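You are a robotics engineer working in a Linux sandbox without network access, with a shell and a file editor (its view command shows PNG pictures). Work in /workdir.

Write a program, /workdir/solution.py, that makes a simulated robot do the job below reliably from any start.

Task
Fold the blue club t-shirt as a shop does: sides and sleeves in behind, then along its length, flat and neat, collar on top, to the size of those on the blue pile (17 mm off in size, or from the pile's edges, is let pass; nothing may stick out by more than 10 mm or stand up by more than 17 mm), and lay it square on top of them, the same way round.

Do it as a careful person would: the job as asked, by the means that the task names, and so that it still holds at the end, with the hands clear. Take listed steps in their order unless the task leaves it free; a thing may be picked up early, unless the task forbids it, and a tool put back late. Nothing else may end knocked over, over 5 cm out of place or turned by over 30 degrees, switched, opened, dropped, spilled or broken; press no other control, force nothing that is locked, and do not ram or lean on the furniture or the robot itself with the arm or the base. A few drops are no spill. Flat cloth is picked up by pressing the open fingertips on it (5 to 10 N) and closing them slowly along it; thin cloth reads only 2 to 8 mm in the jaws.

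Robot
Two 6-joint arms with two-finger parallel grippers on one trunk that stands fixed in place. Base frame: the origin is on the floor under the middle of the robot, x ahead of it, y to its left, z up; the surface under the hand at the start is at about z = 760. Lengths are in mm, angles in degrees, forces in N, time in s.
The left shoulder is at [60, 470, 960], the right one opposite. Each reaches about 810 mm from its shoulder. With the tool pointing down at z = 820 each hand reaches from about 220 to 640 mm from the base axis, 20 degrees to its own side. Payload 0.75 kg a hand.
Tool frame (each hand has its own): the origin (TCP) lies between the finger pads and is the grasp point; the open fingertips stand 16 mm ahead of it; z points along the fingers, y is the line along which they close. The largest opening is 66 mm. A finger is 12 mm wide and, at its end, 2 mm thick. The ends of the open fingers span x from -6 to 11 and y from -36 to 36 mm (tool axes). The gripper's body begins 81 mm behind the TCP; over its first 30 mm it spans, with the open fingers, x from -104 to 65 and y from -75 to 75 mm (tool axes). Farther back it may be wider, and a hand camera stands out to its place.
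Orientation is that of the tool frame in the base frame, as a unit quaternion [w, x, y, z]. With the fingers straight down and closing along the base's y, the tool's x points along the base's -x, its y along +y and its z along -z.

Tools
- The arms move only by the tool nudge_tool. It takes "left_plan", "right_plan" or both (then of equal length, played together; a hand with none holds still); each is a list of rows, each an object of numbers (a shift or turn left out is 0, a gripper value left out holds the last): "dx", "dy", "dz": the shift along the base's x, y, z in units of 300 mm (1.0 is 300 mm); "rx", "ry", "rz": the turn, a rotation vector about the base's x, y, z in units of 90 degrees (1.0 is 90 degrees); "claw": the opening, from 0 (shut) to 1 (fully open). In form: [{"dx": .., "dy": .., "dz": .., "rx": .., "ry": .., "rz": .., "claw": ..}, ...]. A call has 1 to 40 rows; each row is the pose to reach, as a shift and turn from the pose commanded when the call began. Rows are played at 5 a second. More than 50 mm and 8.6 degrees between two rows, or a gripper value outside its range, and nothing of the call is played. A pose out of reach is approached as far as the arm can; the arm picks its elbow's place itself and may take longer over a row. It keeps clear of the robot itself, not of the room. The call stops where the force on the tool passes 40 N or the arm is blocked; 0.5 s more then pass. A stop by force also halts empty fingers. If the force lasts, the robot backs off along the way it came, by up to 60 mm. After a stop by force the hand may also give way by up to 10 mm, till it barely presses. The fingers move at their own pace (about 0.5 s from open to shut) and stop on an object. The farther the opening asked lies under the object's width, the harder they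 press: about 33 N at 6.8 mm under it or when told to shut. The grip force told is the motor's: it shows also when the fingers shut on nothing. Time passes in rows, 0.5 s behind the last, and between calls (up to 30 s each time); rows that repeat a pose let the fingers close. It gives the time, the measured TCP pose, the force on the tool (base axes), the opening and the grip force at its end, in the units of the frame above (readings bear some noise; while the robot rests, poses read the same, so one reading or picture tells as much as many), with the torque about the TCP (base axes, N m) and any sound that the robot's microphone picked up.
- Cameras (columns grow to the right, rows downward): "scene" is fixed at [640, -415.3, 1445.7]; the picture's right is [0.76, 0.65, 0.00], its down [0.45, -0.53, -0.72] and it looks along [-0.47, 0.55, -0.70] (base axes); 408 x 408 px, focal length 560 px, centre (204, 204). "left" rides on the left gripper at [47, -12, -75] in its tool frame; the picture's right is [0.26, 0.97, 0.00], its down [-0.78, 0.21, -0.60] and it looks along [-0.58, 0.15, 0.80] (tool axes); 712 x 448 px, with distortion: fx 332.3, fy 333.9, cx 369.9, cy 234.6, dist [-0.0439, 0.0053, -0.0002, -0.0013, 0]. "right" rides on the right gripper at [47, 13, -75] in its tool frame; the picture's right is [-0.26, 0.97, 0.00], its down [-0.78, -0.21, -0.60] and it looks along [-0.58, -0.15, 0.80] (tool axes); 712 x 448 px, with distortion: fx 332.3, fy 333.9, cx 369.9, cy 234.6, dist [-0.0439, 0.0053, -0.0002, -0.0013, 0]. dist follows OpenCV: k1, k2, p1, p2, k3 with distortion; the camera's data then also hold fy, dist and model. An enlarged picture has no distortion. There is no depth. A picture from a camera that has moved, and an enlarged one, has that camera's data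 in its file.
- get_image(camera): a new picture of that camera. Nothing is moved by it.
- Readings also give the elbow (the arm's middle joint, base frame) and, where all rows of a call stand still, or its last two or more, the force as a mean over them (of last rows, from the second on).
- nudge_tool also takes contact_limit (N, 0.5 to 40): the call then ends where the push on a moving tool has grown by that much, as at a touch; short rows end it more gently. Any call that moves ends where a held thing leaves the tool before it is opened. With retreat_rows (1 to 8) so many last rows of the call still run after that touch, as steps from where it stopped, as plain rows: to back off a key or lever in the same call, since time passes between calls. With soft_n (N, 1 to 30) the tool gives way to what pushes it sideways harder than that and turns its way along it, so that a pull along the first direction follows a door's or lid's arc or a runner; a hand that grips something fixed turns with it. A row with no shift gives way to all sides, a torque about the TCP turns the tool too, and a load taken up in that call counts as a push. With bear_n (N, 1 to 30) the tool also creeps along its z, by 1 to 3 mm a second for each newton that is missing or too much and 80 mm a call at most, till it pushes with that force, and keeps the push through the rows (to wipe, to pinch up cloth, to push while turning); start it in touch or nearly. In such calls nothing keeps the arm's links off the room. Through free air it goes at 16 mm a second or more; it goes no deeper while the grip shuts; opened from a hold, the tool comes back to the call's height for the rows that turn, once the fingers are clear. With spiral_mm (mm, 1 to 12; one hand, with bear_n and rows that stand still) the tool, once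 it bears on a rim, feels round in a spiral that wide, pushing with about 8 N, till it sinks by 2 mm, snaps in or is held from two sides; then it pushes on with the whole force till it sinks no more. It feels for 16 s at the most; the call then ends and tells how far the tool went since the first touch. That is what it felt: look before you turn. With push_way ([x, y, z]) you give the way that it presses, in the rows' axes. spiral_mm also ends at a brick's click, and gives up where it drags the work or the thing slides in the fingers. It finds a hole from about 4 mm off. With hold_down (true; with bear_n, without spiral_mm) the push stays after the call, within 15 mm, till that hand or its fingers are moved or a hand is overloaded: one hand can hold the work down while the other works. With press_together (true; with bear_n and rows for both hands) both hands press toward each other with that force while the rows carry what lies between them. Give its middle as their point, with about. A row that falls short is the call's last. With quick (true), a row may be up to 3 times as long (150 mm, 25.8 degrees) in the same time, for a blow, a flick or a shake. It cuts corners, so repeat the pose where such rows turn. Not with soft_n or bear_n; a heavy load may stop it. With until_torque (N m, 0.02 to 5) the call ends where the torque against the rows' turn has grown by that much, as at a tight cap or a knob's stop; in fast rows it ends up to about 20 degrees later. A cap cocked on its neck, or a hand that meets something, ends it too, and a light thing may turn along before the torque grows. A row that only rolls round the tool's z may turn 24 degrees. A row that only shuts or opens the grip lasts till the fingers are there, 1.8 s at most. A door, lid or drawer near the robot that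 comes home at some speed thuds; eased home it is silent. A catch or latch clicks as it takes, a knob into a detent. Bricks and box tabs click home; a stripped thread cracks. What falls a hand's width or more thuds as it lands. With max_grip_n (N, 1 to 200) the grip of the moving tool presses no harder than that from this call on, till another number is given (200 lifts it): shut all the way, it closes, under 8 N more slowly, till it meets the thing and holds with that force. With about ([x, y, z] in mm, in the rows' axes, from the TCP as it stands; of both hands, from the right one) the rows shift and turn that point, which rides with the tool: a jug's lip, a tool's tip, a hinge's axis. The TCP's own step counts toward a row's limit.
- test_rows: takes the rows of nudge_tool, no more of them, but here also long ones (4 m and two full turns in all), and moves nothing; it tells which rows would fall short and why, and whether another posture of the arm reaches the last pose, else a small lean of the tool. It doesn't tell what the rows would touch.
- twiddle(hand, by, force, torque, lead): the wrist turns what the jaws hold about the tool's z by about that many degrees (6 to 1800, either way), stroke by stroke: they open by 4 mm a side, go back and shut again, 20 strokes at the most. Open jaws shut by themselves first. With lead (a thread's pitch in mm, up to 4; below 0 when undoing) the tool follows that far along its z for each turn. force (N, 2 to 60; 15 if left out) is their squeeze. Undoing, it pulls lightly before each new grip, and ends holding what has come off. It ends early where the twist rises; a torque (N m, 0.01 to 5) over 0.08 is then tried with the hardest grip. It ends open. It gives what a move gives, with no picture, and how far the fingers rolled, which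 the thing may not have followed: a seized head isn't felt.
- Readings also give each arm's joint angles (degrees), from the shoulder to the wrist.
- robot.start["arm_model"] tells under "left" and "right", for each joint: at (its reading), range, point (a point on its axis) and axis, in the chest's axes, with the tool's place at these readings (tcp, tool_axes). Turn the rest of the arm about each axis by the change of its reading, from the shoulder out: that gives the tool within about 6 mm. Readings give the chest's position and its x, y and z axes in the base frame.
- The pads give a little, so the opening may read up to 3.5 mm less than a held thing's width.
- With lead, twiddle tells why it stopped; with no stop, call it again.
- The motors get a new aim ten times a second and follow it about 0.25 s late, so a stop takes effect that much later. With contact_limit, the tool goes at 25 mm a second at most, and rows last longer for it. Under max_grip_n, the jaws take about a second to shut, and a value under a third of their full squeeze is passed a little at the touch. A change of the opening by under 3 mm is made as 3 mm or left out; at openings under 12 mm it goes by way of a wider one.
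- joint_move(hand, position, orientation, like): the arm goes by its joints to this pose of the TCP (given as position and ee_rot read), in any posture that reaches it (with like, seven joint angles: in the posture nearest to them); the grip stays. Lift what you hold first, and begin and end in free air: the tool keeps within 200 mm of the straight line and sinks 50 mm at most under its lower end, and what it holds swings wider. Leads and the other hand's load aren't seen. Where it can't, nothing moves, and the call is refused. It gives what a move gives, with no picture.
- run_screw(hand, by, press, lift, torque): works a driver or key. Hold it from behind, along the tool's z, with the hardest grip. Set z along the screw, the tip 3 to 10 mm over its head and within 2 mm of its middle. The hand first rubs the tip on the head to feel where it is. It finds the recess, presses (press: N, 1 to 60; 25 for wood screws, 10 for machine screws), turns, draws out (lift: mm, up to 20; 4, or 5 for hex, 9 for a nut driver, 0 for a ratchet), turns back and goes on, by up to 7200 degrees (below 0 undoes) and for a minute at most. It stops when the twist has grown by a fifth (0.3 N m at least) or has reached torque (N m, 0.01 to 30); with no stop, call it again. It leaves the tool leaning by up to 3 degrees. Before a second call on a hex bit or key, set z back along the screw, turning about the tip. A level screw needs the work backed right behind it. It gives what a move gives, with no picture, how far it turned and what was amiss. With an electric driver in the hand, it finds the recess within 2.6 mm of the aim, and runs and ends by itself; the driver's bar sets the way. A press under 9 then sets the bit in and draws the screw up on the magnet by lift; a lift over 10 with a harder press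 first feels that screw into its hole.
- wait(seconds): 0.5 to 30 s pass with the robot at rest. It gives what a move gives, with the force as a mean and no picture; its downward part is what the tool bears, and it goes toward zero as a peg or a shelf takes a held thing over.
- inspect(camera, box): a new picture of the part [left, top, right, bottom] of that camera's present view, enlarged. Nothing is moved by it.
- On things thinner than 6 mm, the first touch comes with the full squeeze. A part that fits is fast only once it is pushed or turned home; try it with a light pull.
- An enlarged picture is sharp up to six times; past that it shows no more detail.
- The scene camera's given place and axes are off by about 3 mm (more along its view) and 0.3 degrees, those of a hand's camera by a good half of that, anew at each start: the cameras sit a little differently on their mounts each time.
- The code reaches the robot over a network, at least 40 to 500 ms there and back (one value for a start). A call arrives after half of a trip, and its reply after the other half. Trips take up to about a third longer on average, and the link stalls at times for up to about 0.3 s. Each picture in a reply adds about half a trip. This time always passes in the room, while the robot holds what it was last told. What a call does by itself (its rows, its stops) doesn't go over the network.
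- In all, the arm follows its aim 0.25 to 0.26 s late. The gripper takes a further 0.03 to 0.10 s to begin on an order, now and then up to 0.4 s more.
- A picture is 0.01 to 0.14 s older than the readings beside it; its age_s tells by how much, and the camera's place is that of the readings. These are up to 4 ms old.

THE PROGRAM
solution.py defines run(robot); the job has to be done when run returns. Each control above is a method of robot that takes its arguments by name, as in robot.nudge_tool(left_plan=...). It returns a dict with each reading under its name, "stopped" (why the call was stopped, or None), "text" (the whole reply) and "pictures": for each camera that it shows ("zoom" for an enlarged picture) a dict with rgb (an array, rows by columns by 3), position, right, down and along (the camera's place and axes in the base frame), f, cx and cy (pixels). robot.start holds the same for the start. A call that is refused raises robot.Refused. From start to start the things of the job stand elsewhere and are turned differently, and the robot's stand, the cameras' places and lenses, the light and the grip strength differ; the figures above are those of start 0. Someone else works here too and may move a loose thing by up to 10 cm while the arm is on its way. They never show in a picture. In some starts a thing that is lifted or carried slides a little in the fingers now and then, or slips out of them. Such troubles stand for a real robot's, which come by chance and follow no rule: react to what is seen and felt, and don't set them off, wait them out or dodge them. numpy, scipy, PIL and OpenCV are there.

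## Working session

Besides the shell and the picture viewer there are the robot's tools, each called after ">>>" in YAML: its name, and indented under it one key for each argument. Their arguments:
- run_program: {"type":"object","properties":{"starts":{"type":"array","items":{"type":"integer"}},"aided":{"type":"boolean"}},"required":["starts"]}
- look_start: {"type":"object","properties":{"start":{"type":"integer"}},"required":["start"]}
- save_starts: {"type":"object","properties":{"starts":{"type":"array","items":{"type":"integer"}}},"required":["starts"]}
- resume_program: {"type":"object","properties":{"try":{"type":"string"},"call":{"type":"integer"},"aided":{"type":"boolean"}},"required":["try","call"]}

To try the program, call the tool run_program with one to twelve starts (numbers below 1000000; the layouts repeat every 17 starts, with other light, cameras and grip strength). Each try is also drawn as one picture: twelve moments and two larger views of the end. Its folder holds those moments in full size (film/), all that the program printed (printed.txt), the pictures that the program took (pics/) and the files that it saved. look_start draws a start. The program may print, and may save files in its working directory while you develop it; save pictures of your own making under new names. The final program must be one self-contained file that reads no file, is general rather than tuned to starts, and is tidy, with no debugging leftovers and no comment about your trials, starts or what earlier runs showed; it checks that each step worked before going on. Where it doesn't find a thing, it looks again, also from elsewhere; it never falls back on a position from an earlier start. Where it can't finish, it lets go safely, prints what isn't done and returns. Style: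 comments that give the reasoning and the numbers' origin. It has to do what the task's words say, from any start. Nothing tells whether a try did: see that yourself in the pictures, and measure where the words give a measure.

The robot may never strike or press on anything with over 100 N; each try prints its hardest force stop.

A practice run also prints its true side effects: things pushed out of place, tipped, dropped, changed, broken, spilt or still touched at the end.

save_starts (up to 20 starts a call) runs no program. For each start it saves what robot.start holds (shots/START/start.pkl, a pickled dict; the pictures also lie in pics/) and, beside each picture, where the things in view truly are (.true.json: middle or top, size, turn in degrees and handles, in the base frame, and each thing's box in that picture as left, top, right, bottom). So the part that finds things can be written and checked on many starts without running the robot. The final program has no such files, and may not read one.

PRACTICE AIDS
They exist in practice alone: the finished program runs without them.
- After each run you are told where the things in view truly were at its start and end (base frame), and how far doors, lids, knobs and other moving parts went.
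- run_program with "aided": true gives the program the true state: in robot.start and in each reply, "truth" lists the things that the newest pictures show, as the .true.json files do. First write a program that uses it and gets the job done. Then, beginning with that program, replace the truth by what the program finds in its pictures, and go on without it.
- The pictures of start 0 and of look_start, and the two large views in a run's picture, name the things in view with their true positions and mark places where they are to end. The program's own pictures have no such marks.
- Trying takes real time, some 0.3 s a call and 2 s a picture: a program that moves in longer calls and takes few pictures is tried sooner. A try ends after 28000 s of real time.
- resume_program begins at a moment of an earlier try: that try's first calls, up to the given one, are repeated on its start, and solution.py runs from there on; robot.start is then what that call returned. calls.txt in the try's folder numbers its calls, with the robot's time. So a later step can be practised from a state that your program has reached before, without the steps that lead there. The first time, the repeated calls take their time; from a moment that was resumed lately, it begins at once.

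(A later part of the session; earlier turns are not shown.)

View /workdir/v/m.png

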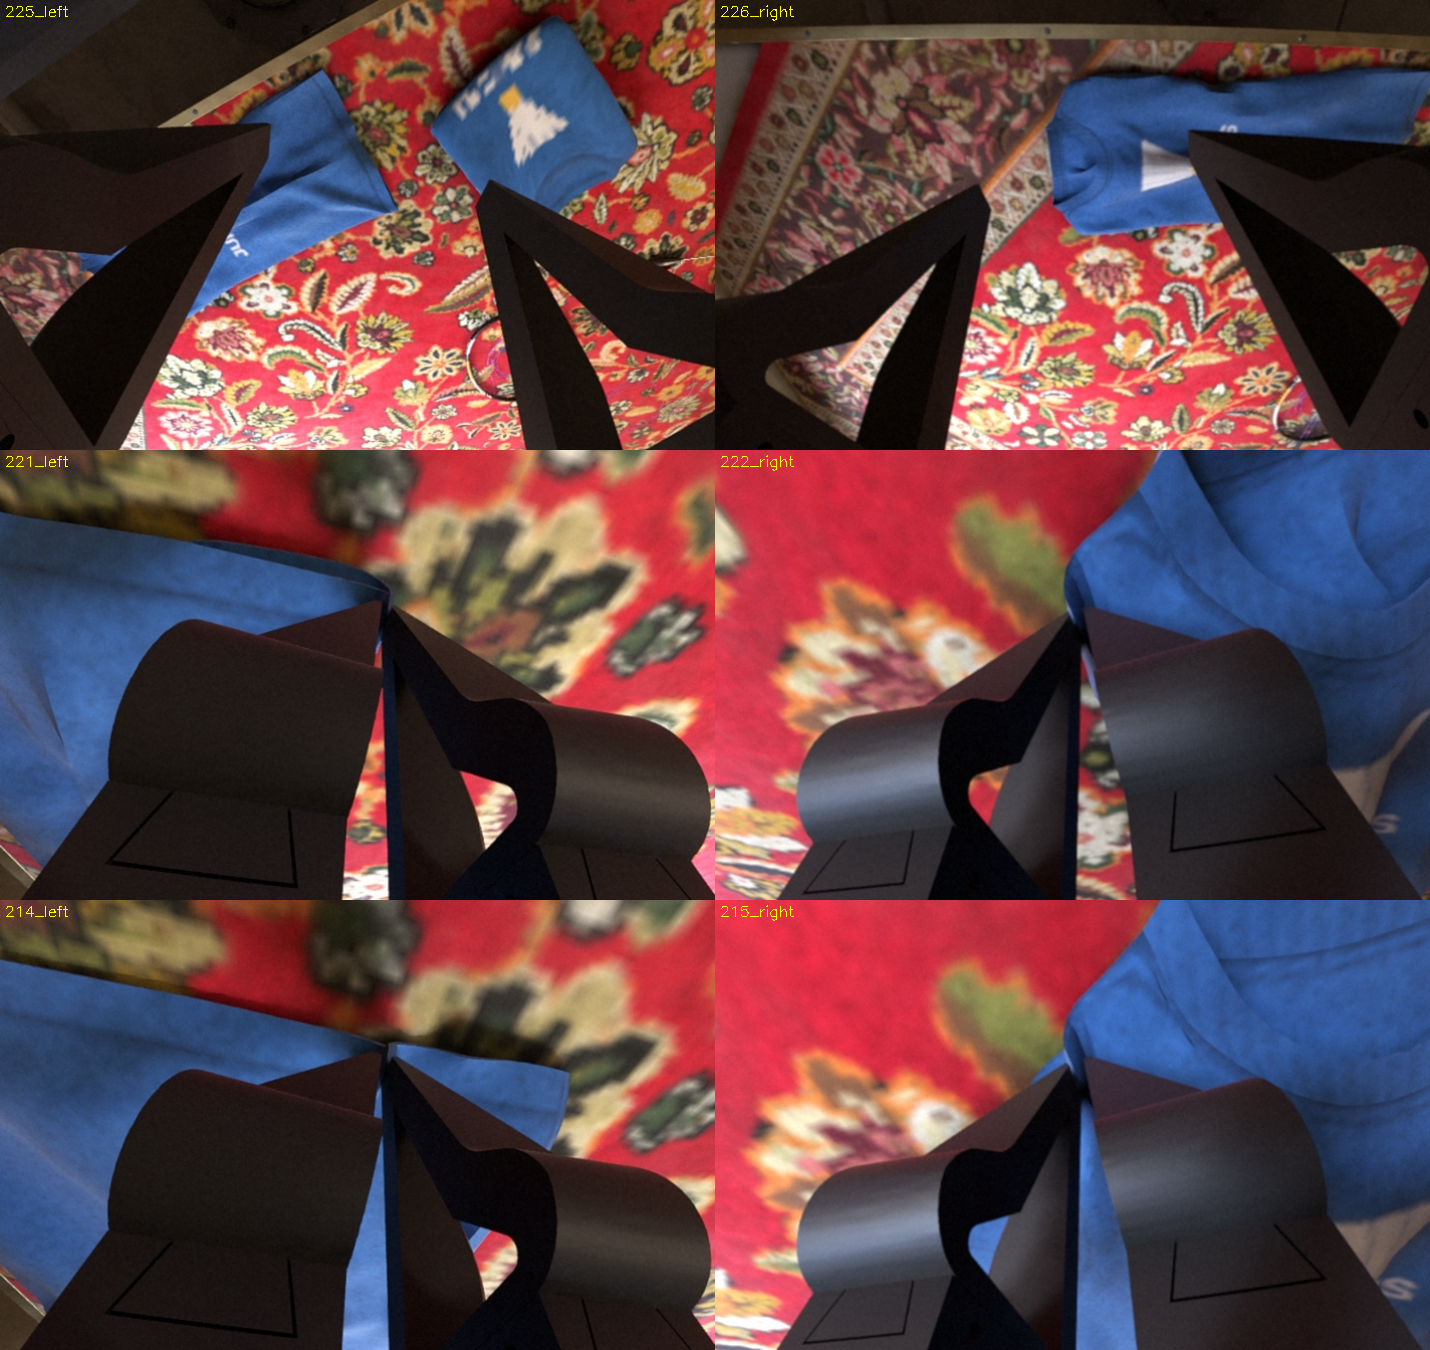

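```bash
cd /workdir && ls -la . src runs && cat mk.sh && cat src/a_head.py src/b_view.py
```

```text
.:
total 124
drwxr-xr-x  8 agent agent  4096 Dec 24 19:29 .
drwxr-xr-x 22 root  root   4096 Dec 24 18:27 ..
-rw-r--r--  1 agent agent   562 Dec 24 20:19 exp.py
-rw-r--r--  1 agent agent  2400 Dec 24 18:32 lib0.py
-rwxr-xr-x  1 agent agent   237 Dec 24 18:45 mk.sh
-rw-r--r--  1 agent agent   718 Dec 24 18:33 mont.py
-rw-r--r--  1 agent agent  1257 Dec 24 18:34 o0.py
-rw-r--r--  1 agent agent  9198 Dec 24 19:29 old_c_arm.py
drwxr-xr-x  2 agent agent  4096 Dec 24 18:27 pics
drwxr-xr-x 34 agent agent  4096 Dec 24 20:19 runs
drwxr-xr-x 19 agent agent  4096 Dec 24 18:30 shots
-rw-r--r--  1 agent agent 37025 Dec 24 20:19 solution.py
drwxr-xr-x  2 agent agent  4096 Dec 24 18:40 src
drwxr-xr-x  3 agent agent  4096 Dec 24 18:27 start0
-rw-r--r--  1 agent agent  1028 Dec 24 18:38 t_map.py
-rw-r--r--  1 agent agent   702 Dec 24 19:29 t_reach.py
drwxr-xr-x  2 agent agent  4096 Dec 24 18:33 v
-rw-r--r--  1 agent agent  5593 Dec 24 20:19 xlib.py

runs:
total 136
drwxr-xr-x 34 agent agent 4096 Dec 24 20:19 .
drwxr-xr-x  8 agent agent 4096 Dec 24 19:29 ..
drwxr-xr-x  3 agent agent 4096 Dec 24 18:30 002_start1
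drwxr-xr-x  4 agent agent 4096 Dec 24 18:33 003_start0
drwxr-xr-x  4 agent agent 4096 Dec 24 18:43 004_start0
drwxr-xr-x  4 agent agent 4096 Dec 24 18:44 004_start7
drwxr-xr-x  4 agent agent 4096 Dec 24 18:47 005_start0
drwxr-xr-x  4 agent agent 4096 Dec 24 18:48 005_start7
drwxr-xr-x  4 agent agent 4096 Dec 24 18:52 006_start0
drwxr-xr-x  4 agent agent 4096 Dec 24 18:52 006_start12
drwxr-xr-x  4 agent agent 4096 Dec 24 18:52 006_start6
drwxr-xr-x  4 agent agent 4096 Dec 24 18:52 006_start7
drwxr-xr-x  4 agent agent 4096 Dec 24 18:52 006_start8
drwxr-xr-x  4 agent agent 4096 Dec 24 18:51 006_start9
drwxr-xr-x  4 agent agent 4096 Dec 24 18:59 007_start0
drwxr-xr-x  4 agent agent 4096 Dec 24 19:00 007_start12
drwxr-xr-x  4 agent agent 4096 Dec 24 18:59 007_start6
drwxr-xr-x  4 agent agent 4096 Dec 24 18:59 007_start7
drwxr-xr-x  4 agent agent 4096 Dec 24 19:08 008_start12
drwxr-xr-x  4 agent agent 4096 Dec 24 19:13 009_start12
drwxr-xr-x  4 agent agent 4096 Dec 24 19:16 010_start12
drwxr-xr-x  4 agent agent 4096 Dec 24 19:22 011_start12
drwxr-xr-x  4 agent agent 4096 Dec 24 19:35 012_start12
drwxr-xr-x  4 agent agent 4096 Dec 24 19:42 013_start12
drwxr-xr-x  4 agent agent 4096 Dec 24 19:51 014_start12
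drwxr-xr-x  4 agent agent 4096 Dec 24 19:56 015_start0
drwxr-xr-x  4 agent agent 4096 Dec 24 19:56 015_start12
drwxr-xr-x  4 agent agent 4096 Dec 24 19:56 015_start5
drwxr-xr-x  4 agent agent 4096 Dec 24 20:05 016_start12
drwxr-xr-x  4 agent agent 4096 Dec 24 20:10 017_start11
drwxr-xr-x  4 agent agent 4096 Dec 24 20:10 017_start6
drwxr-xr-x  4 agent agent 4096 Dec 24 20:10 017_start9
drwxr-xr-x  4 agent agent 4096 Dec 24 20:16 018_start12
drwxr-xr-x  4 agent agent 4096 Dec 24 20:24 019_start12

src:
total 44
drwxr-xr-x 2 agent agent  4096 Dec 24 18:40 .
drwxr-xr-x 8 agent agent  4096 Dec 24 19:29 ..
-rw-r--r-- 1 agent agent  1318 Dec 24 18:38 a_head.py
-rw-r--r-- 1 agent agent 11593 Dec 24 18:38 b_view.py
-rw-r--r-- 1 agent agent 14101 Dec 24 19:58 c_arm.py
-rw-r--r-- 1 agent agent  3858 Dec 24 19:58 dbg.py
#!/bin/bash
# builds the practice program: library + debugging aids + experiment
cd /workdir; cat src/[a-z]_*.py src/dbg.py xlib.py ${1:-exp.py} > solution.py; python3 -c "import ast;ast.parse(open('/workdir/solution.py').read())"; date
import numpy as np
import cv2
from scipy import ndimage
from scipy.optimize import least_squares
from scipy.spatial.transform import Rotation

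HANDS = ("left", "right")
TABLE_Z = 760.0
UP = np.array([0.0, 0.0, 1.0])


def unit(v):
    v = np.asarray(v, float)
    return v / max(np.linalg.norm(v), 1e-9)


def norm(v):
    return float(np.linalg.norm(v))


def rot(vector):
    """Rotation matrix of a rotation vector in radians."""
    return cv2.Rodrigues(np.asarray(vector, float))[0]


def rotvec(matrix):
    return Rotation.from_matrix(matrix).as_rotvec()


def at(xy, height=0.0):
    """The point so far above the table."""
    return np.array([xy[0], xy[1], TABLE_Z + height])


def across(v):
    """A plane vector turned a quarter turn to the left."""
    return np.array([-v[1], v[0]])


def heading(degrees):
    return np.array([np.cos(np.radians(degrees)), np.sin(np.radians(degrees))])


def bearing(v):
    return float(np.degrees(np.arctan2(v[1], v[0])))


def wrap(degrees):
    return (degrees + 180.0) % 360.0 - 180.0


def disc(radius):
    return cv2.getStructuringElement(cv2.MORPH_ELLIPSE, (2 * radius + 1,) * 2)


def grow(mask, radius):
    return cv2.dilate(mask.astype(np.uint8), disc(radius)) > 0


def shrink(mask, radius):
    return cv2.erode(mask.astype(np.uint8), disc(radius)) > 0


# ---------------------------------------------------------------- pictures

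# Top views are drawn on one grid over the table: rows run along x, columns along y.
CELL = 1.5
GRID_ORIGIN = np.array([150.0, -810.0])
GRID_SHAPE = (520, 1000)

# Outlines of the fingers in the left camera, as tangents (right, down); the right
# camera is its mirror image. They are drawn a little wide, as the mounts vary.
OPEN_FINGERS = (
    [(-1.3, -0.27), (-0.30, -0.335), (-0.30, -0.21), (-0.90, 0.78), (-1.3, 0.78)],
    [(0.325, -0.175), (0.262, -0.07), (0.435, 0.78), (1.3, 0.78), (1.3, 0.30), (0.87, 0.13)],
)
SHUT_FINGERS = (
    [(0.01, -0.26), (-0.30, -0.13), (-0.52, -0.16), (-0.67, -0.07), (-0.79, 0.20), (-0.80, 0.38),
     (-1.1, 0.78), (1.0, 0.78), (0.91, 0.35), (0.82, 0.13), (0.46, 0.05)],
)


def to_cells(xy):
    """Table coordinates to (column, row) of the grid."""
    return ((np.asarray(xy, float)[..., :2] - GRID_ORIGIN) / CELL)[..., ::-1]


def from_cells(cells):
    return np.asarray(cells, float)[..., ::-1] * CELL + GRID_ORIGIN


GRID_XY = from_cells(np.dstack(np.meshgrid(np.arange(GRID_SHAPE[1]),
                                           np.arange(GRID_SHAPE[0])))).astype(np.float32)


def blueness(rgb):
    """How much of a pixel's colour is blue over red, -1 to 1, whatever its brightness."""
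    rgb = rgb.astype(np.float32)
    return (rgb[..., 2] - rgb[..., 0]) / (rgb[..., 2] + rgb[..., 0] + 16.0)


class View:
    """One picture with its camera; place and axes are corrected once it has been located."""

    def __init__(self, picture, camera, opening=None):
        self.camera = camera
        self.rgb = np.asarray(picture["rgb"])
        self.told_place = np.array(picture["position"], float)
        axes = np.array([picture["right"], picture["down"], picture["along"]], float).T
        self.told_axes = Rotation.from_matrix(axes).as_matrix()
        self.place, self.axes = self.told_place.copy(), self.told_axes.copy()
        self.focal = np.array([picture["f"], picture.get("fy", picture["f"])], float)
        self.centre = np.array([picture["cx"], picture["cy"]], float)
        self.dist = np.array(picture.get("dist", np.zeros(5)), float)
        self.located = False
        self.clear = np.ones(self.rgb.shape[:2], np.uint8)
        if opening is not None:
            for outline in OPEN_FINGERS if opening > 60 else SHUT_FINGERS + OPEN_FINGERS * (opening > 12):
                outline = np.array(outline) * (1 if camera == "left" else -1, 1)
                cv2.fillPoly(self.clear, [np.int32(np.round(self.pixels(outline)))], 0)

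    def pixels(self, tangents):
        x, y = tangents[..., 0], tangents[..., 1]
        k1, k2, p1, p2, k3 = self.dist.astype(x.dtype)
        r2 = np.minimum(x * x + y * y, 3.0)
        gain = 1 + r2 * (k1 + r2 * (k2 + r2 * k3))
        u = x * gain + 2 * p1 * x * y + p2 * (r2 + 2 * x * x)
        v = y * gain + 2 * p2 * x * y + p1 * (r2 + 2 * y * y)
        return np.stack([u, v], -1) * self.focal.astype(x.dtype) + self.centre.astype(x.dtype)

    def tangents(self, points):
        """Directions of base-frame points in the camera; points behind it land far outside."""
        points = np.asarray(points)
        local = (points - self.place.astype(points.dtype)) @ self.axes.astype(points.dtype)
        return np.where(local[..., 2:] > 5, local[..., :2] / np.maximum(local[..., 2:], 5), 3)

    def project(self, points):
        return self.pixels(self.tangents(points))

    def rays(self, pixels):
        matrix = np.array([[self.focal[0], 0, self.centre[0]], [0, self.focal[1], self.centre[1]], [0, 0, 1]])
        flat = cv2.undistortPoints(np.asarray(pixels, float).reshape(-1, 1, 2), matrix, self.dist)[:, 0]
        return np.c_[flat, np.ones(len(flat))] @ self.axes.T

    def on_plane(self, pixels, height=0.0):
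        rays = self.rays(pixels)
        return (self.place + rays * ((TABLE_Z + height - self.place[2]) / rays[:, 2:]))[:, :2]

    def from_above(self, height=0.0):
        """The picture redrawn on the grid: colours, what is seen, and mm per pixel there."""
        points = np.dstack([GRID_XY, np.full(GRID_SHAPE, TABLE_Z + height, np.float32)])
        uv = np.ascontiguousarray(self.project(points), np.float32)
        colours = cv2.remap(self.rgb, uv, None, cv2.INTER_LINEAR)
        seen = cv2.remap(self.clear * 255, uv, None, cv2.INTER_LINEAR) > 250
        offset = points - self.place.astype(np.float32)
        reach = np.linalg.norm(offset, axis=2)
        depth = np.maximum(offset @ self.axes[:, 2].astype(np.float32), 1)
        coarse = np.sqrt(depth ** 3 / max(self.place[2] - TABLE_Z - height, 1)) / self.focal[0]
        return colours, seen & (reach < 4 * (self.place[2] - TABLE_Z)), coarse.astype(np.float32)

    def pattern(self):
        """The table cover's pattern from above, free of the lighting, and where it shows."""
        colours, seen, coarse = self.from_above()
        smooth = cv2.GaussianBlur(colours, (0, 0), 1.0)
        blue = shrink(blueness(smooth) > 0.15, 3)
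        lit = cv2.blur(smooth.max(2), (9, 9)) > 14
        seen = shrink(seen & lit & ~grow(blue, 7), 1) & (coarse < 4.5)
        weight = seen.astype(np.float32)
        green = np.log(smooth[..., 1].astype(np.float32) + 12)
        mean = cv2.GaussianBlur(green * weight, (0, 0), 6) / (cv2.GaussianBlur(weight, (0, 0), 6) + 1e-6)
        return (green - mean) * weight, seen, coarse


def match_patches(pattern, seen, reference, known, search, half=14, most=110):
    """Pairs of table points that show the same piece of pattern in two top views."""
    size = (2 * half + 1,) * 2
    whole = cv2.blur(seen.astype(np.float32), size) > 0.97
    whole &= cv2.blur(pattern * pattern, size) > 0.08 ** 2
    whole &= cv2.blur(known.astype(np.float32), size) > 0.8
    margin = half + search
    whole[:margin] = whole[-margin - 1:] = whole[:, :margin] = whole[:, -margin - 1:] = False
    stride = max(6, int(np.sqrt(whole.sum() / most)))
    pairs = []
    for row, col in np.argwhere(whole[::stride, ::stride]) * stride:
        patch = pattern[row - half:row + half + 1, col - half:col + half + 1]
        area = reference[row - margin:row + margin + 1, col - margin:col + margin + 1]
        score = cv2.matchTemplate(area, patch, cv2.TM_CCOEFF_NORMED)
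        _, best, _, (u, v) = cv2.minMaxLoc(score)
        if best < 0.55 or not (0 < u < 2 * search and 0 < v < 2 * search):
            continue
        du = (score[v, u + 1] - score[v, u - 1]) / (2 * (2 * best - score[v, u + 1] - score[v, u - 1]) + 1e-9)
        dv = (score[v + 1, u] - score[v - 1, u]) / (2 * (2 * best - score[v + 1, u] - score[v - 1, u]) + 1e-9)
        pairs.append([(col, row), (col + u + du - search, row + v + dv - search)])
    return from_cells(np.array(pairs, float).reshape(-1, 2, 2))


def consistent(pairs, tolerance):
    """The pairs that one mapping between two views of a plane explains."""
    if len(pairs) < 8:
        return pairs[:0]
    _, good = cv2.findHomography(pairs[:, 0], pairs[:, 1], cv2.RANSAC, tolerance)
    good = np.zeros(len(pairs), bool) if good is None else good[:, 0] > 0
    return pairs[good] if good.sum() >= max(8, 0.3 * len(pairs)) else pairs[:0]


def local_rays(view, xy):
    return (np.c_[xy, np.full(len(xy), TABLE_Z)] - view.place) @ view.axes


def hit_table(place, axes, rays):
    rays = rays @ axes.T
    return place[:2] + rays[:, :2] * ((TABLE_Z - place[2]) / rays[:, 2:])


class TableMap:
    """The pattern of the table cover as a map, on which every later picture is located.

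    The arms' readings are degrees off, which is centimetres on the table; the
    pattern gives a camera's place to about a millimetre.
    """

    def __init__(self, views):
        for search, tolerance in ((40, 5.0), (10, 2.5), (4, 1.5)):
            links = self.adjust(views, search, tolerance)
        self.sum = np.zeros(GRID_SHAPE, np.float32)
        self.weight = np.zeros(GRID_SHAPE, np.float32)
        for view, count in zip(views, links):
            view.located = count >= 25
            if view.located:
                self.add(view)

    @staticmethod
    def adjust(views, search, tolerance):
        """Move all cameras till their pictures agree; the told poses are weak anchors."""
        tops = [view.pattern() for view in views]
        ties, links = [], np.zeros(len(views), int)
        for i in range(len(views)):
            for j in range(i):
                pairs = consistent(match_patches(*tops[i][:2], *tops[j][:2], search, most=50), tolerance)
                if len(pairs):
                    ties.append((i, j, local_rays(views[i], pairs[:, 0]), local_rays(views[j], pairs[:, 1])))
                    links[[i, j]] += len(pairs)
        # Errors of the told poses as the robot's description gives them (mm, radians).
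        slack = np.array([[3] * 3 + [0.005] * 3 if v.camera == "scene" else [12] * 3 + [0.07] * 3 for v in views])

        def poses(x):
            return [(v.told_place + d[:3], rot(d[3:]) @ v.told_axes) for v, d in zip(views, x.reshape(-1, 6) * slack)]

        def misfit(x):
            cameras = poses(x)
            gaps = [(hit_table(*cameras[i], a) - hit_table(*cameras[j], b)).ravel() for i, j, a, b in ties]
            return np.concatenate([gap / np.sqrt(1 + np.abs(gap)) for gap in gaps] + [x])

        now = np.array([np.r_[v.place - v.told_place, rotvec(v.axes @ v.told_axes.T)] for v in views])
        for view, pose in zip(views, poses(least_squares(misfit, (now / slack).ravel(), max_nfev=15).x)):
            view.place, view.axes = pose
        return links

    def add(self, view, only_new=False):
        pattern, seen, coarse = view.pattern()
        weight = seen / np.maximum(coarse, 1.0) ** 4
        if only_new:
            weight[self.weight > 0] *= 0.05
        self.sum += pattern * weight
        self.weight += weight

    def locate(self, view, search=30):
        """Correct a view's pose by the map; it keeps its predicted pose if too little pattern shows."""
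        reference = self.sum / (self.weight + 1e-9)
        place, axes = view.place, view.axes
        slack = np.array([6.0] * 3 + [0.03] * 3)
        for reach, tolerance in ((search, 4.0), (5, 1.5)):
            pattern, seen, _ = view.pattern()
            pairs = consistent(match_patches(pattern, seen, reference, self.weight > 0, reach), tolerance)
            if len(pairs) < 12:
                view.place, view.axes = place, axes
                return False
            rays = local_rays(view, pairs[:, 0])

            def misfit(x):
                d = x * slack
                return np.r_[(hit_table(place + d[:3], rot(d[3:]) @ axes, rays) - pairs[:, 1]).ravel(), x]

            fit = least_squares(misfit, np.zeros(6))
            view.place, view.axes = place + (fit.x * slack)[:3], rot((fit.x * slack)[3:]) @ axes
        view.doubt = np.sqrt(np.diag(np.linalg.inv(fit.jac.T @ fit.jac))) * slack
        view.ties = len(pairs)
        view.located = True
        return True


def top_view(views, height=0.0):
    """One picture from above, each spot taken from the views that show it best."""
    total = np.zeros(GRID_SHAPE + (3,), np.float32)
    weights = np.zeros(GRID_SHAPE, np.float32)
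    for view in views:
        colours, seen, coarse = view.from_above(height)
        inward = np.minimum(cv2.distanceTransform(seen.astype(np.uint8), cv2.DIST_L2, 3) / 15, 1)
        weight = inward ** 2 / np.maximum(coarse, 0.7) ** 6
        total += colours * weight[..., None]
        weights += weight
    return (total / (weights[..., None] + 1e-12)).astype(np.uint8), weights > 0
```

```bash
cd /workdir && cat src/c_arm.py src/dbg.py
```

```text
# ---------------------------------------------------------------- arms

TIP = np.array([2.5, 0.0, 16.0])   # middle of the fingertips in the tool frame
JAWS = 66.0
# Front corners of the gripper's body, from the fingertips (tool axes).
BODY = np.array([[x, y, -97.0] for x in (-106.0, 63.0) for y in (-75.0, 75.0)])
# Friction holds the three big joints still while their aim is within this much of them.
PLAY = np.radians([0.33, 0.8, 0.8])
UPPER_ARM_KINK = 11.3   # the line shoulder-elbow leans this much more than the shoulder joint reads


def tool_axes(facing, lean=0.0):
    """Fingers level on the table; the tool leans by `lean` degrees, its tips toward `facing`.

    The hand camera looks toward `facing` too, and the fingers close across it.
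    """
    ahead = np.r_[heading(facing), 0.0]
    z = -UP * np.cos(np.radians(lean)) + ahead * np.sin(np.radians(lean))
    y = np.cross(UP, ahead)
    return np.array([np.cross(y, z), y, z]).T


class Pose:
    """Where the fingertips truly are to be, with the tool's axes and the opening in mm."""

    def __init__(self, tip, axes, opening=None):
        self.tip, self.axes, self.opening = np.array(tip, float), axes, opening

    def shifted(self, by, opening=None):
        return Pose(self.tip + by, self.axes, opening)

    def steps_to(self, other, step, turn):
        angle = np.degrees(norm(rotvec(other.axes @ self.axes.T)))
        return int(np.ceil(max(1, norm(other.tip - self.tip) / step, angle / turn)))

    def toward(self, other, share):
        turn = rot(rotvec(other.axes @ self.axes.T) * share)
        opening = other.opening
        if opening is not None and self.opening is not None:
            opening = self.opening + (opening - self.opening) * share
        return Pose(self.tip + (other.tip - self.tip) * share, turn @ self.axes, opening)


class Arm:
    """One arm's geometry, and the gap between its readings and the truth."""

    def __init__(self, name, start):
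        self.name = name
        model = start["arm_model"][name]
        points = np.array(model["point"]) + start["chest position"]
        self.shoulder = points[1]
        self.upper, self.fore = norm(points[3] - points[1]), norm(points[5] - points[3])
        self.hand = norm(np.array(model["tcp"]) + start["chest position"] - points[5])
        self.most_shoulder, self.most_bend = model["range"][1][1], model["range"][5][1]
        self.sightings = []
        self.moves = 0
        self.read(start)
        self.aim = (self.tcp, self.axes)
        self.lag = self.strain = np.zeros(3)

    def read(self, reply):
        w, x, y, z = reply[self.name + "_ee_rot"]
        self.tcp = np.array(reply[self.name + "_position"], float)
        self.axes = Rotation.from_quat([x, y, z, w]).as_matrix()
        self.opening = reply[self.name + "_grip_width"]

    def jacobian(self, tcp, axes):
        """How the tool moves and turns with each of the six joints, elbow up."""
        wrist = tcp - axes[:, 2] * self.hand
        out = unit(wrist - self.shoulder)
        span = min(norm(wrist - self.shoulder), self.upper + self.fore - 0.1)
        pitch = unit([-out[1], out[0], 0.0])
        along = (self.upper ** 2 - self.fore ** 2 + span ** 2) / (2 * span)
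        elbow = self.shoulder + out * along + np.cross(out, pitch) * np.sqrt(self.upper ** 2 - along ** 2)
        forearm = unit(wrist - elbow)
        bend = np.cross(forearm, axes[:, 2])
        bend = unit(bend * np.sign(bend @ pitch + 0.3 * norm(bend)) + 0.05 * pitch)
        points = np.array([self.shoulder, self.shoulder, elbow, wrist, wrist, wrist])
        directions = np.array([UP, pitch, pitch, forearm, bend, axes[:, 2]])
        return np.vstack([np.cross(directions, tcp - points).T, directions.T])

    def aimed_at(self, aim):
        """Keep the robot's new aim (None: it is at the tool again), and where in its play each joint rests."""
        self.moves += 1
        self.aim = aim or (self.tcp, self.axes)
        gap = np.r_[self.aim[0] - self.tcp, rotvec(self.aim[1] @ self.axes.T)]
        lag = np.linalg.lstsq(self.jacobian(self.tcp, self.axes), gap, rcond=None)[0][:3]
        self.strain = np.clip(self.strain + lag - self.lag, -PLAY, PLAY) if aim else np.zeros(3)
        self.lag = lag

    def push_for(self, shift):
        """The change of aim (shift, turn) that truly moves the fingertips by `shift`, play included."""
        jacobian = self.jacobian(self.tcp, self.axes)[:, :3]
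        levers = jacobian[:3] + np.cross(jacobian[3:].T, self.axes @ TIP).T
        turns = np.linalg.solve(levers.T @ levers + 30.0 ** 2 * np.eye(3), levers.T @ shift)
        moving = np.abs(turns) * np.linalg.norm(levers, axis=0) > 0.7
        turns = (turns + PLAY * np.sign(turns) - self.strain) * moving
        return levers @ turns, rot(jacobian[3:] @ turns)

    def note(self, view):
        """Learn from a located picture how far the tool is from its reading."""
        turn = view.axes @ view.told_axes.T
        shift = view.place + turn @ (self.tcp - view.told_place) - self.tcp
        scale = np.array([2.0] * 3 + [0.012] * 3)   # how well a picture tells it (mm, radians)
        rows = self.jacobian(self.tcp, self.axes) / scale[:, None]
        self.sightings.append((self.tcp, self.moves, rows.T @ rows, rows.T @ (np.r_[shift, rotvec(turn)] / scale)))

    def error(self, tcp, axes):
        """Shift and turn from reading to truth, as joint offsets fitted to near and recent sightings."""
        if not self.sightings:
            return np.zeros(6)
        places, moves, normals, sides = map(np.array, zip(*self.sightings[-40:]))
        weights = (0.5 + np.linalg.norm(places - tcp, axis=1) / 100 + 0.3 * np.minimum(self.moves - moves, 3)) ** -2
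        offsets = np.linalg.solve(np.eye(6) / 0.04 ** 2 + np.tensordot(weights, normals, 1), weights @ sides)
        return self.jacobian(tcp, axes) @ offsets

    def truth_of(self, tcp, axes, opening=None):
        error = self.error(tcp, axes)
        axes = rot(error[3:]) @ axes
        return Pose(tcp + error[:3] + axes @ TIP, axes, opening)

    def reading_for(self, pose):
        """The reading at which the tool truly has this pose."""
        tcp = pose.tip - pose.axes @ TIP
        error = self.error(tcp, pose.axes)
        error = self.error(tcp - error[:3], rot(-error[3:]) @ pose.axes)
        return tcp - error[:3], rot(-error[3:]) @ pose.axes

    def spare(self, tip, axes):
        """Degrees (or mm of clearance) left to the nearest limit, for a stack of tool axes."""
        error = self.error(tip - axes[0] @ TIP, axes[0])
        pointing = axes[:, :, 2] @ rot(-error[3:]).T
        wrist = tip - error[:3] - axes @ TIP - pointing * self.hand - self.shoulder
        span, radius = np.linalg.norm(wrist, axis=1), np.linalg.norm(wrist[:, :2], axis=1)
        cosine = (self.upper ** 2 - self.fore ** 2 + span ** 2) / (2 * span * self.upper)
        upper = np.arctan2(radius, wrist[:, 2]) - np.arccos(np.minimum(cosine, 1))
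        elbow = self.upper * np.c_[wrist[:, :2] * (np.sin(upper) / radius)[:, None], np.cos(upper)]
        bend = np.degrees(np.arccos(np.clip(np.sum((wrist - elbow) * pointing, 1) / self.fore, -1, 1)))
        clearance = tip[2] + (axes @ BODY.T)[:, 2].min(1) - TABLE_Z
        # Kept in hand: 12 mm of stretch, 1.5 degrees at the shoulder, 6 at the wrist,
        # 10 from the straight wrist (where its joints flip), and 8 mm under the gripper's body.
        return np.min([(self.upper + self.fore - 12 - span) / 5, bend - 10, self.most_bend - 6 - bend, clearance - 8,
                       self.most_shoulder - 1.5 - np.degrees(upper) + UPPER_ARM_KINK], 0)

    def leaned(self, pose, way=None, extra=0.0):
        """The pose, leaned toward `way` (degrees; else away from the shoulder) no more than the arm
        needs to reach it, and what is then spare."""
        way = bearing(pose.tip - self.shoulder) if way is None else way
        turns = np.outer(np.radians(np.arange(0, 110, 1.0)), np.r_[-across(heading(way)), 0])
        axes = Rotation.from_rotvec(turns).as_matrix() @ pose.axes
        spare = self.spare(pose.tip, axes) - extra
        best = np.argmax(np.minimum(spare, 0))
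        return Pose(pose.tip, axes[best], pose.opening), spare[best]

    def within_reach(self, pose):
        """The pose with the lean that it needs; if no lean will do, it is drawn in toward the shoulder."""
        inward = np.r_[unit((self.shoulder - pose.tip)[:2]), 0.0]
        for short in range(0, 300, 3):
            near, spare = self.leaned(pose.shifted(inward * short, pose.opening))
            if spare >= 0:
                break
        return near

    def upright(self, tip, opening=None, turn=0.0):
        """Fingers down at `tip`, turned so much from the way that the arm points."""
        return Pose(tip, tool_axes(bearing(tip - self.shoulder) + turn), opening)

    def level(self, tip, facing=None):
        """A pose with both fingertips at the height of `tip`, facing as near to `facing` as
        the arm can; None where that is out of reach."""
        straight = bearing(tip - self.shoulder)
        turn = 0.0 if facing is None else wrap(facing - straight)
        for share in np.linspace(1, 0, 1 + int(abs(turn) / 4 + 0.99)):
            pose, spare = self.leaned(self.upright(tip, None, turn * share), straight + turn * share, 0.5)
            if spare >= 0:
                return pose
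        return None


class Rig:
    """Both arms and their cameras."""

    def __init__(self, robot):
        self.robot = robot
        self.arms = {hand: Arm(hand, robot.start) for hand in HANDS}
        self.map = None

    def pose(self, hand):
        """Where the hand truly is."""
        arm = self.arms[hand]
        return arm.truth_of(arm.tcp, arm.axes, arm.opening)

    def aimed(self, hand):
        """The true pose that belongs to the robot's present aim."""
        return self.arms[hand].truth_of(*self.arms[hand].aim)

    def rows(self, plans):
        """The poses as readings, split where a step would pass the limit of 50 mm and 8.6 degrees."""
        last = {hand: Pose(*self.arms[hand].aim) for hand in plans}
        rows = []
        for poses in zip(*plans.values()):
            row = {hand: Pose(*self.arms[hand].reading_for(pose), pose.opening) for hand, pose in zip(plans, poses)}
            parts = max(last[hand].steps_to(row[hand], 49.0, 8.4) for hand in plans)
            rows += [{hand: last[hand].toward(row[hand], (i + 1) / parts) for hand in plans} for i in range(parts)]
            last = row
        return rows

    def play(self, plans, **options):
        """Play rows of poses, as many for each hand; True if they were played to their end."""
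        rows = self.rows(plans)
        for first in range(0, len(rows), 40):
            part, arguments = rows[first:first + 40], {}
            for hand in plans:
                tcp, axes = self.arms[hand].aim
                arguments[hand + "_plan"] = plan = []
                for pose in (row[hand] for row in part):
                    values = np.r_[(pose.tip - tcp) / 300, rotvec(pose.axes @ axes.T) / (np.pi / 2)]
                    plan.append(dict(zip(("dx", "dy", "dz", "rx", "ry", "rz"), map(float, values))))
                    if pose.opening is not None:
                        plan[-1]["claw"] = float(np.clip(pose.opening / JAWS, 0, 1))
            reply = self.robot.nudge_tool(**arguments, **options)
            cut = bool(reply["stopped"]) or "out of reach" in reply["text"]
            for hand, arm in self.arms.items():
                arm.read(reply)
                if hand in plans:
                    end = part[-1][hand]
                    lost = cut or "bear_n" in options or norm(end.tip - arm.tcp) > 35
                    arm.aimed_at(None if lost else (end.tip, end.axes))
            if cut:
                return False
        return True

    def go(self, paths, step=42.0, turn=7.5, stay=0, **options):
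        """Lead the hands through their waypoints, in step with each other, leaning them as reach demands."""
        paths = {hand: [self.aimed(hand)] + [self.arms[hand].within_reach(pose) for pose in
                                             (path if isinstance(path, list) else [path])]
                 for hand, path in paths.items()}
        plans = {hand: [] for hand in paths}
        for leg in range(len(next(iter(paths.values()))) - 1):
            count = max(path[leg].steps_to(path[leg + 1], step, turn) for path in paths.values())
            for hand, path in paths.items():
                plans[hand] += [self.arms[hand].within_reach(path[leg].toward(path[leg + 1], (i + 1) / count))
                                for i in range(count)]
        return self.play({hand: plan + plan[-1:] * stay for hand, plan in plans.items()}, **options)

    def settle(self, tips, tolerance=2.5, tries=2):
        """Friction leaves the arms up to a centimetre short: move on by what is missing."""
        for _ in range(tries):
            plans = {}
            for hand, tip in tips.items():
                gap, aimed = tip - self.pose(hand).tip, self.aimed(hand)
                if norm(gap) > tolerance:
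                    shift, turn = self.arms[hand].push_for(gap)
                    goal = Pose(aimed.tip + shift, turn @ aimed.axes)
                    plans[hand] = [aimed.toward(goal, share) for share in (0.6, 1.0)]
            if not plans or not self.play(plans):
                break

    def view(self, hand, picture):
        """A hand camera's picture, with its pose as far as the arm's errors are known."""
        arm = self.arms[hand]
        view = View(picture, hand, arm.opening)
        error = arm.error(arm.tcp, arm.axes)
        turn = rot(error[3:])
        view.place = arm.tcp + error[:3] + turn @ (view.told_place - arm.tcp)
        view.axes = turn @ view.told_axes
        return view

    def look(self, hand):
        view = self.view(hand, self.robot.get_image(camera=hand)["pictures"][hand])
        if self.map is not None and self.map.locate(view):
            self.arms[hand].note(view)
        return view


import pickle, time, os
np.set_printoptions(precision=1, suppress=True, linewidth=160)
_LOG = dict(n=0, t0=time.time(), truth=None, clock=0)
class Spy:
    def __init__(s, robot):
        s._r = robot; s.start = robot.start; s.Refused = robot.Refused; s.calls = 0
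        _LOG['truth'] = robot.start.get('truth')
    def __getattr__(s, name):
        fn = getattr(s._r, name)
        def call(**kw):
            t = time.time(); r = fn(**kw); s.calls += 1; _LOG['calls'] = _LOG.get('calls', 0) + 1
            if r.get('truth'): _LOG['truth'] = r['truth']
            if 'left_position' in r:
                _LOG['clock'] = r['clock']
                hs = [h for h in HANDS if h + '_plan' in kw] or HANDS
                extra = [l for l in r['text'].split('\n') if not l.startswith(('left_', 'right_', 'chest', 'clock', 'left joints', 'right joints'))]
                opts = {k: v for k, v in kw.items() if not k.endswith('_plan')}
                print(f"   #{_LOG['calls']} t={r['clock']} real={time.time()-t:.0f} n={len(kw.get(hs[0]+'_plan', []))} {opts or ''}",
                      *[f"{h[0]}:{r[h+'_position']} w={r[h+'_grip_width']} F={r[h+'_ft_force']}" for h in hs], ' | '.join(extra)[:260])
            return r
        return call
def shirt_truth():
    for t in _LOG['truth'] or []:
        if t['name'].startswith('blue'): return t
def save_state(name, obj):
    pickle.dump((obj, _LOG.get('calls', 0)), open(name + '.pkl', 'wb'))
def save_top(name, views, marks=(), height=0.0):
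    im, _ = top_view(views, height)
    im = np.ascontiguousarray(im[..., ::-1])
    for k, p in enumerate(marks):
        c = tuple(np.int32(np.round(to_cells(p))))
        cv2.circle(im, c, 3, [(0,255,0),(0,255,255),(255,0,255),(255,255,0),(255,255,255)][k % 5], -1)
    im = np.ascontiguousarray(im[::-1, ::-1])
    for y in range(-700, 700, 100): cv2.putText(im, str(y), (int(999 - (y + 810) / CELL) - 12, 515), 0, 0.35, (255, 255, 255), 1)
    for x in range(200, 900, 100): cv2.putText(im, str(x), (200, int(519 - (x - 150) / CELL) + 4), 0, 0.35, (255, 255, 255), 1)
    cv2.imwrite(name + '.png', im[40:, 195:930])

def dump_rig(rig, name='state', **extra):
    d = dict(sum=rig.map.sum, weight=rig.map.weight, arms={h: (a.sightings, a.moves, a.aim) for h, a in rig.arms.items()},
             model=_LOG['model'], calls=_LOG.get('calls', 0), extra=extra,
             fields={k: v for k, v in rig.__dict__.items() if k not in ('robot', 'arms', 'map')})
    pickle.dump(d, open(name + '.pkl', 'wb')); print('state', name, 'after call', d['calls'])
def new_rig(robot, path=None, cls=None):
    cls = cls or Rig
    robot = Spy(robot)
    if path is None:
        _LOG['model'] = {k: robot.start[k] for k in ('arm_model', 'chest position')}
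        return cls(robot)
    d = pickle.load(open(path, 'rb'))
    _LOG['model'] = d['model']; _LOG['calls'] = d['calls']
    st = dict(robot.start)
    if 'left_position' not in st: st = dict(robot.wait(seconds=0.5))
    st.update(d['model']); robot.start = st
    rig = cls(robot)
    rig.map = TableMap.__new__(TableMap); rig.map.sum, rig.map.weight = d['sum'], d['weight']
    for h, (s, m, aim) in d['arms'].items():
        sc = np.array([2.0] * 3 + [0.012] * 3)
        s = [e if len(e) == 4 else (e[0], e[4], (e[2] / sc[:, None]).T @ (e[2] / sc[:, None]), (e[2] / sc[:, None]).T @ (e[3] / sc)) for e in s]
        rig.arms[h].sightings, rig.arms[h].moves, rig.arms[h].aim = s, m, aim
        rig.arms[h].aimed_at(aim); rig.arms[h].strain = np.zeros(3)
    rig.__dict__.update(d['fields']); rig.extra = d['extra']
    return rig
def start_no():
    import re
    m = re.search(r'start(\d+)', os.getcwd()); return int(m.group(1)) if m else -1
import builtins
_F = open('log.txt', 'a', buffering=1) if os.path.basename(os.getcwd()) != 'workdir' else None
def print(*a, **k): builtins.print(*a, **k, file=_F)
```

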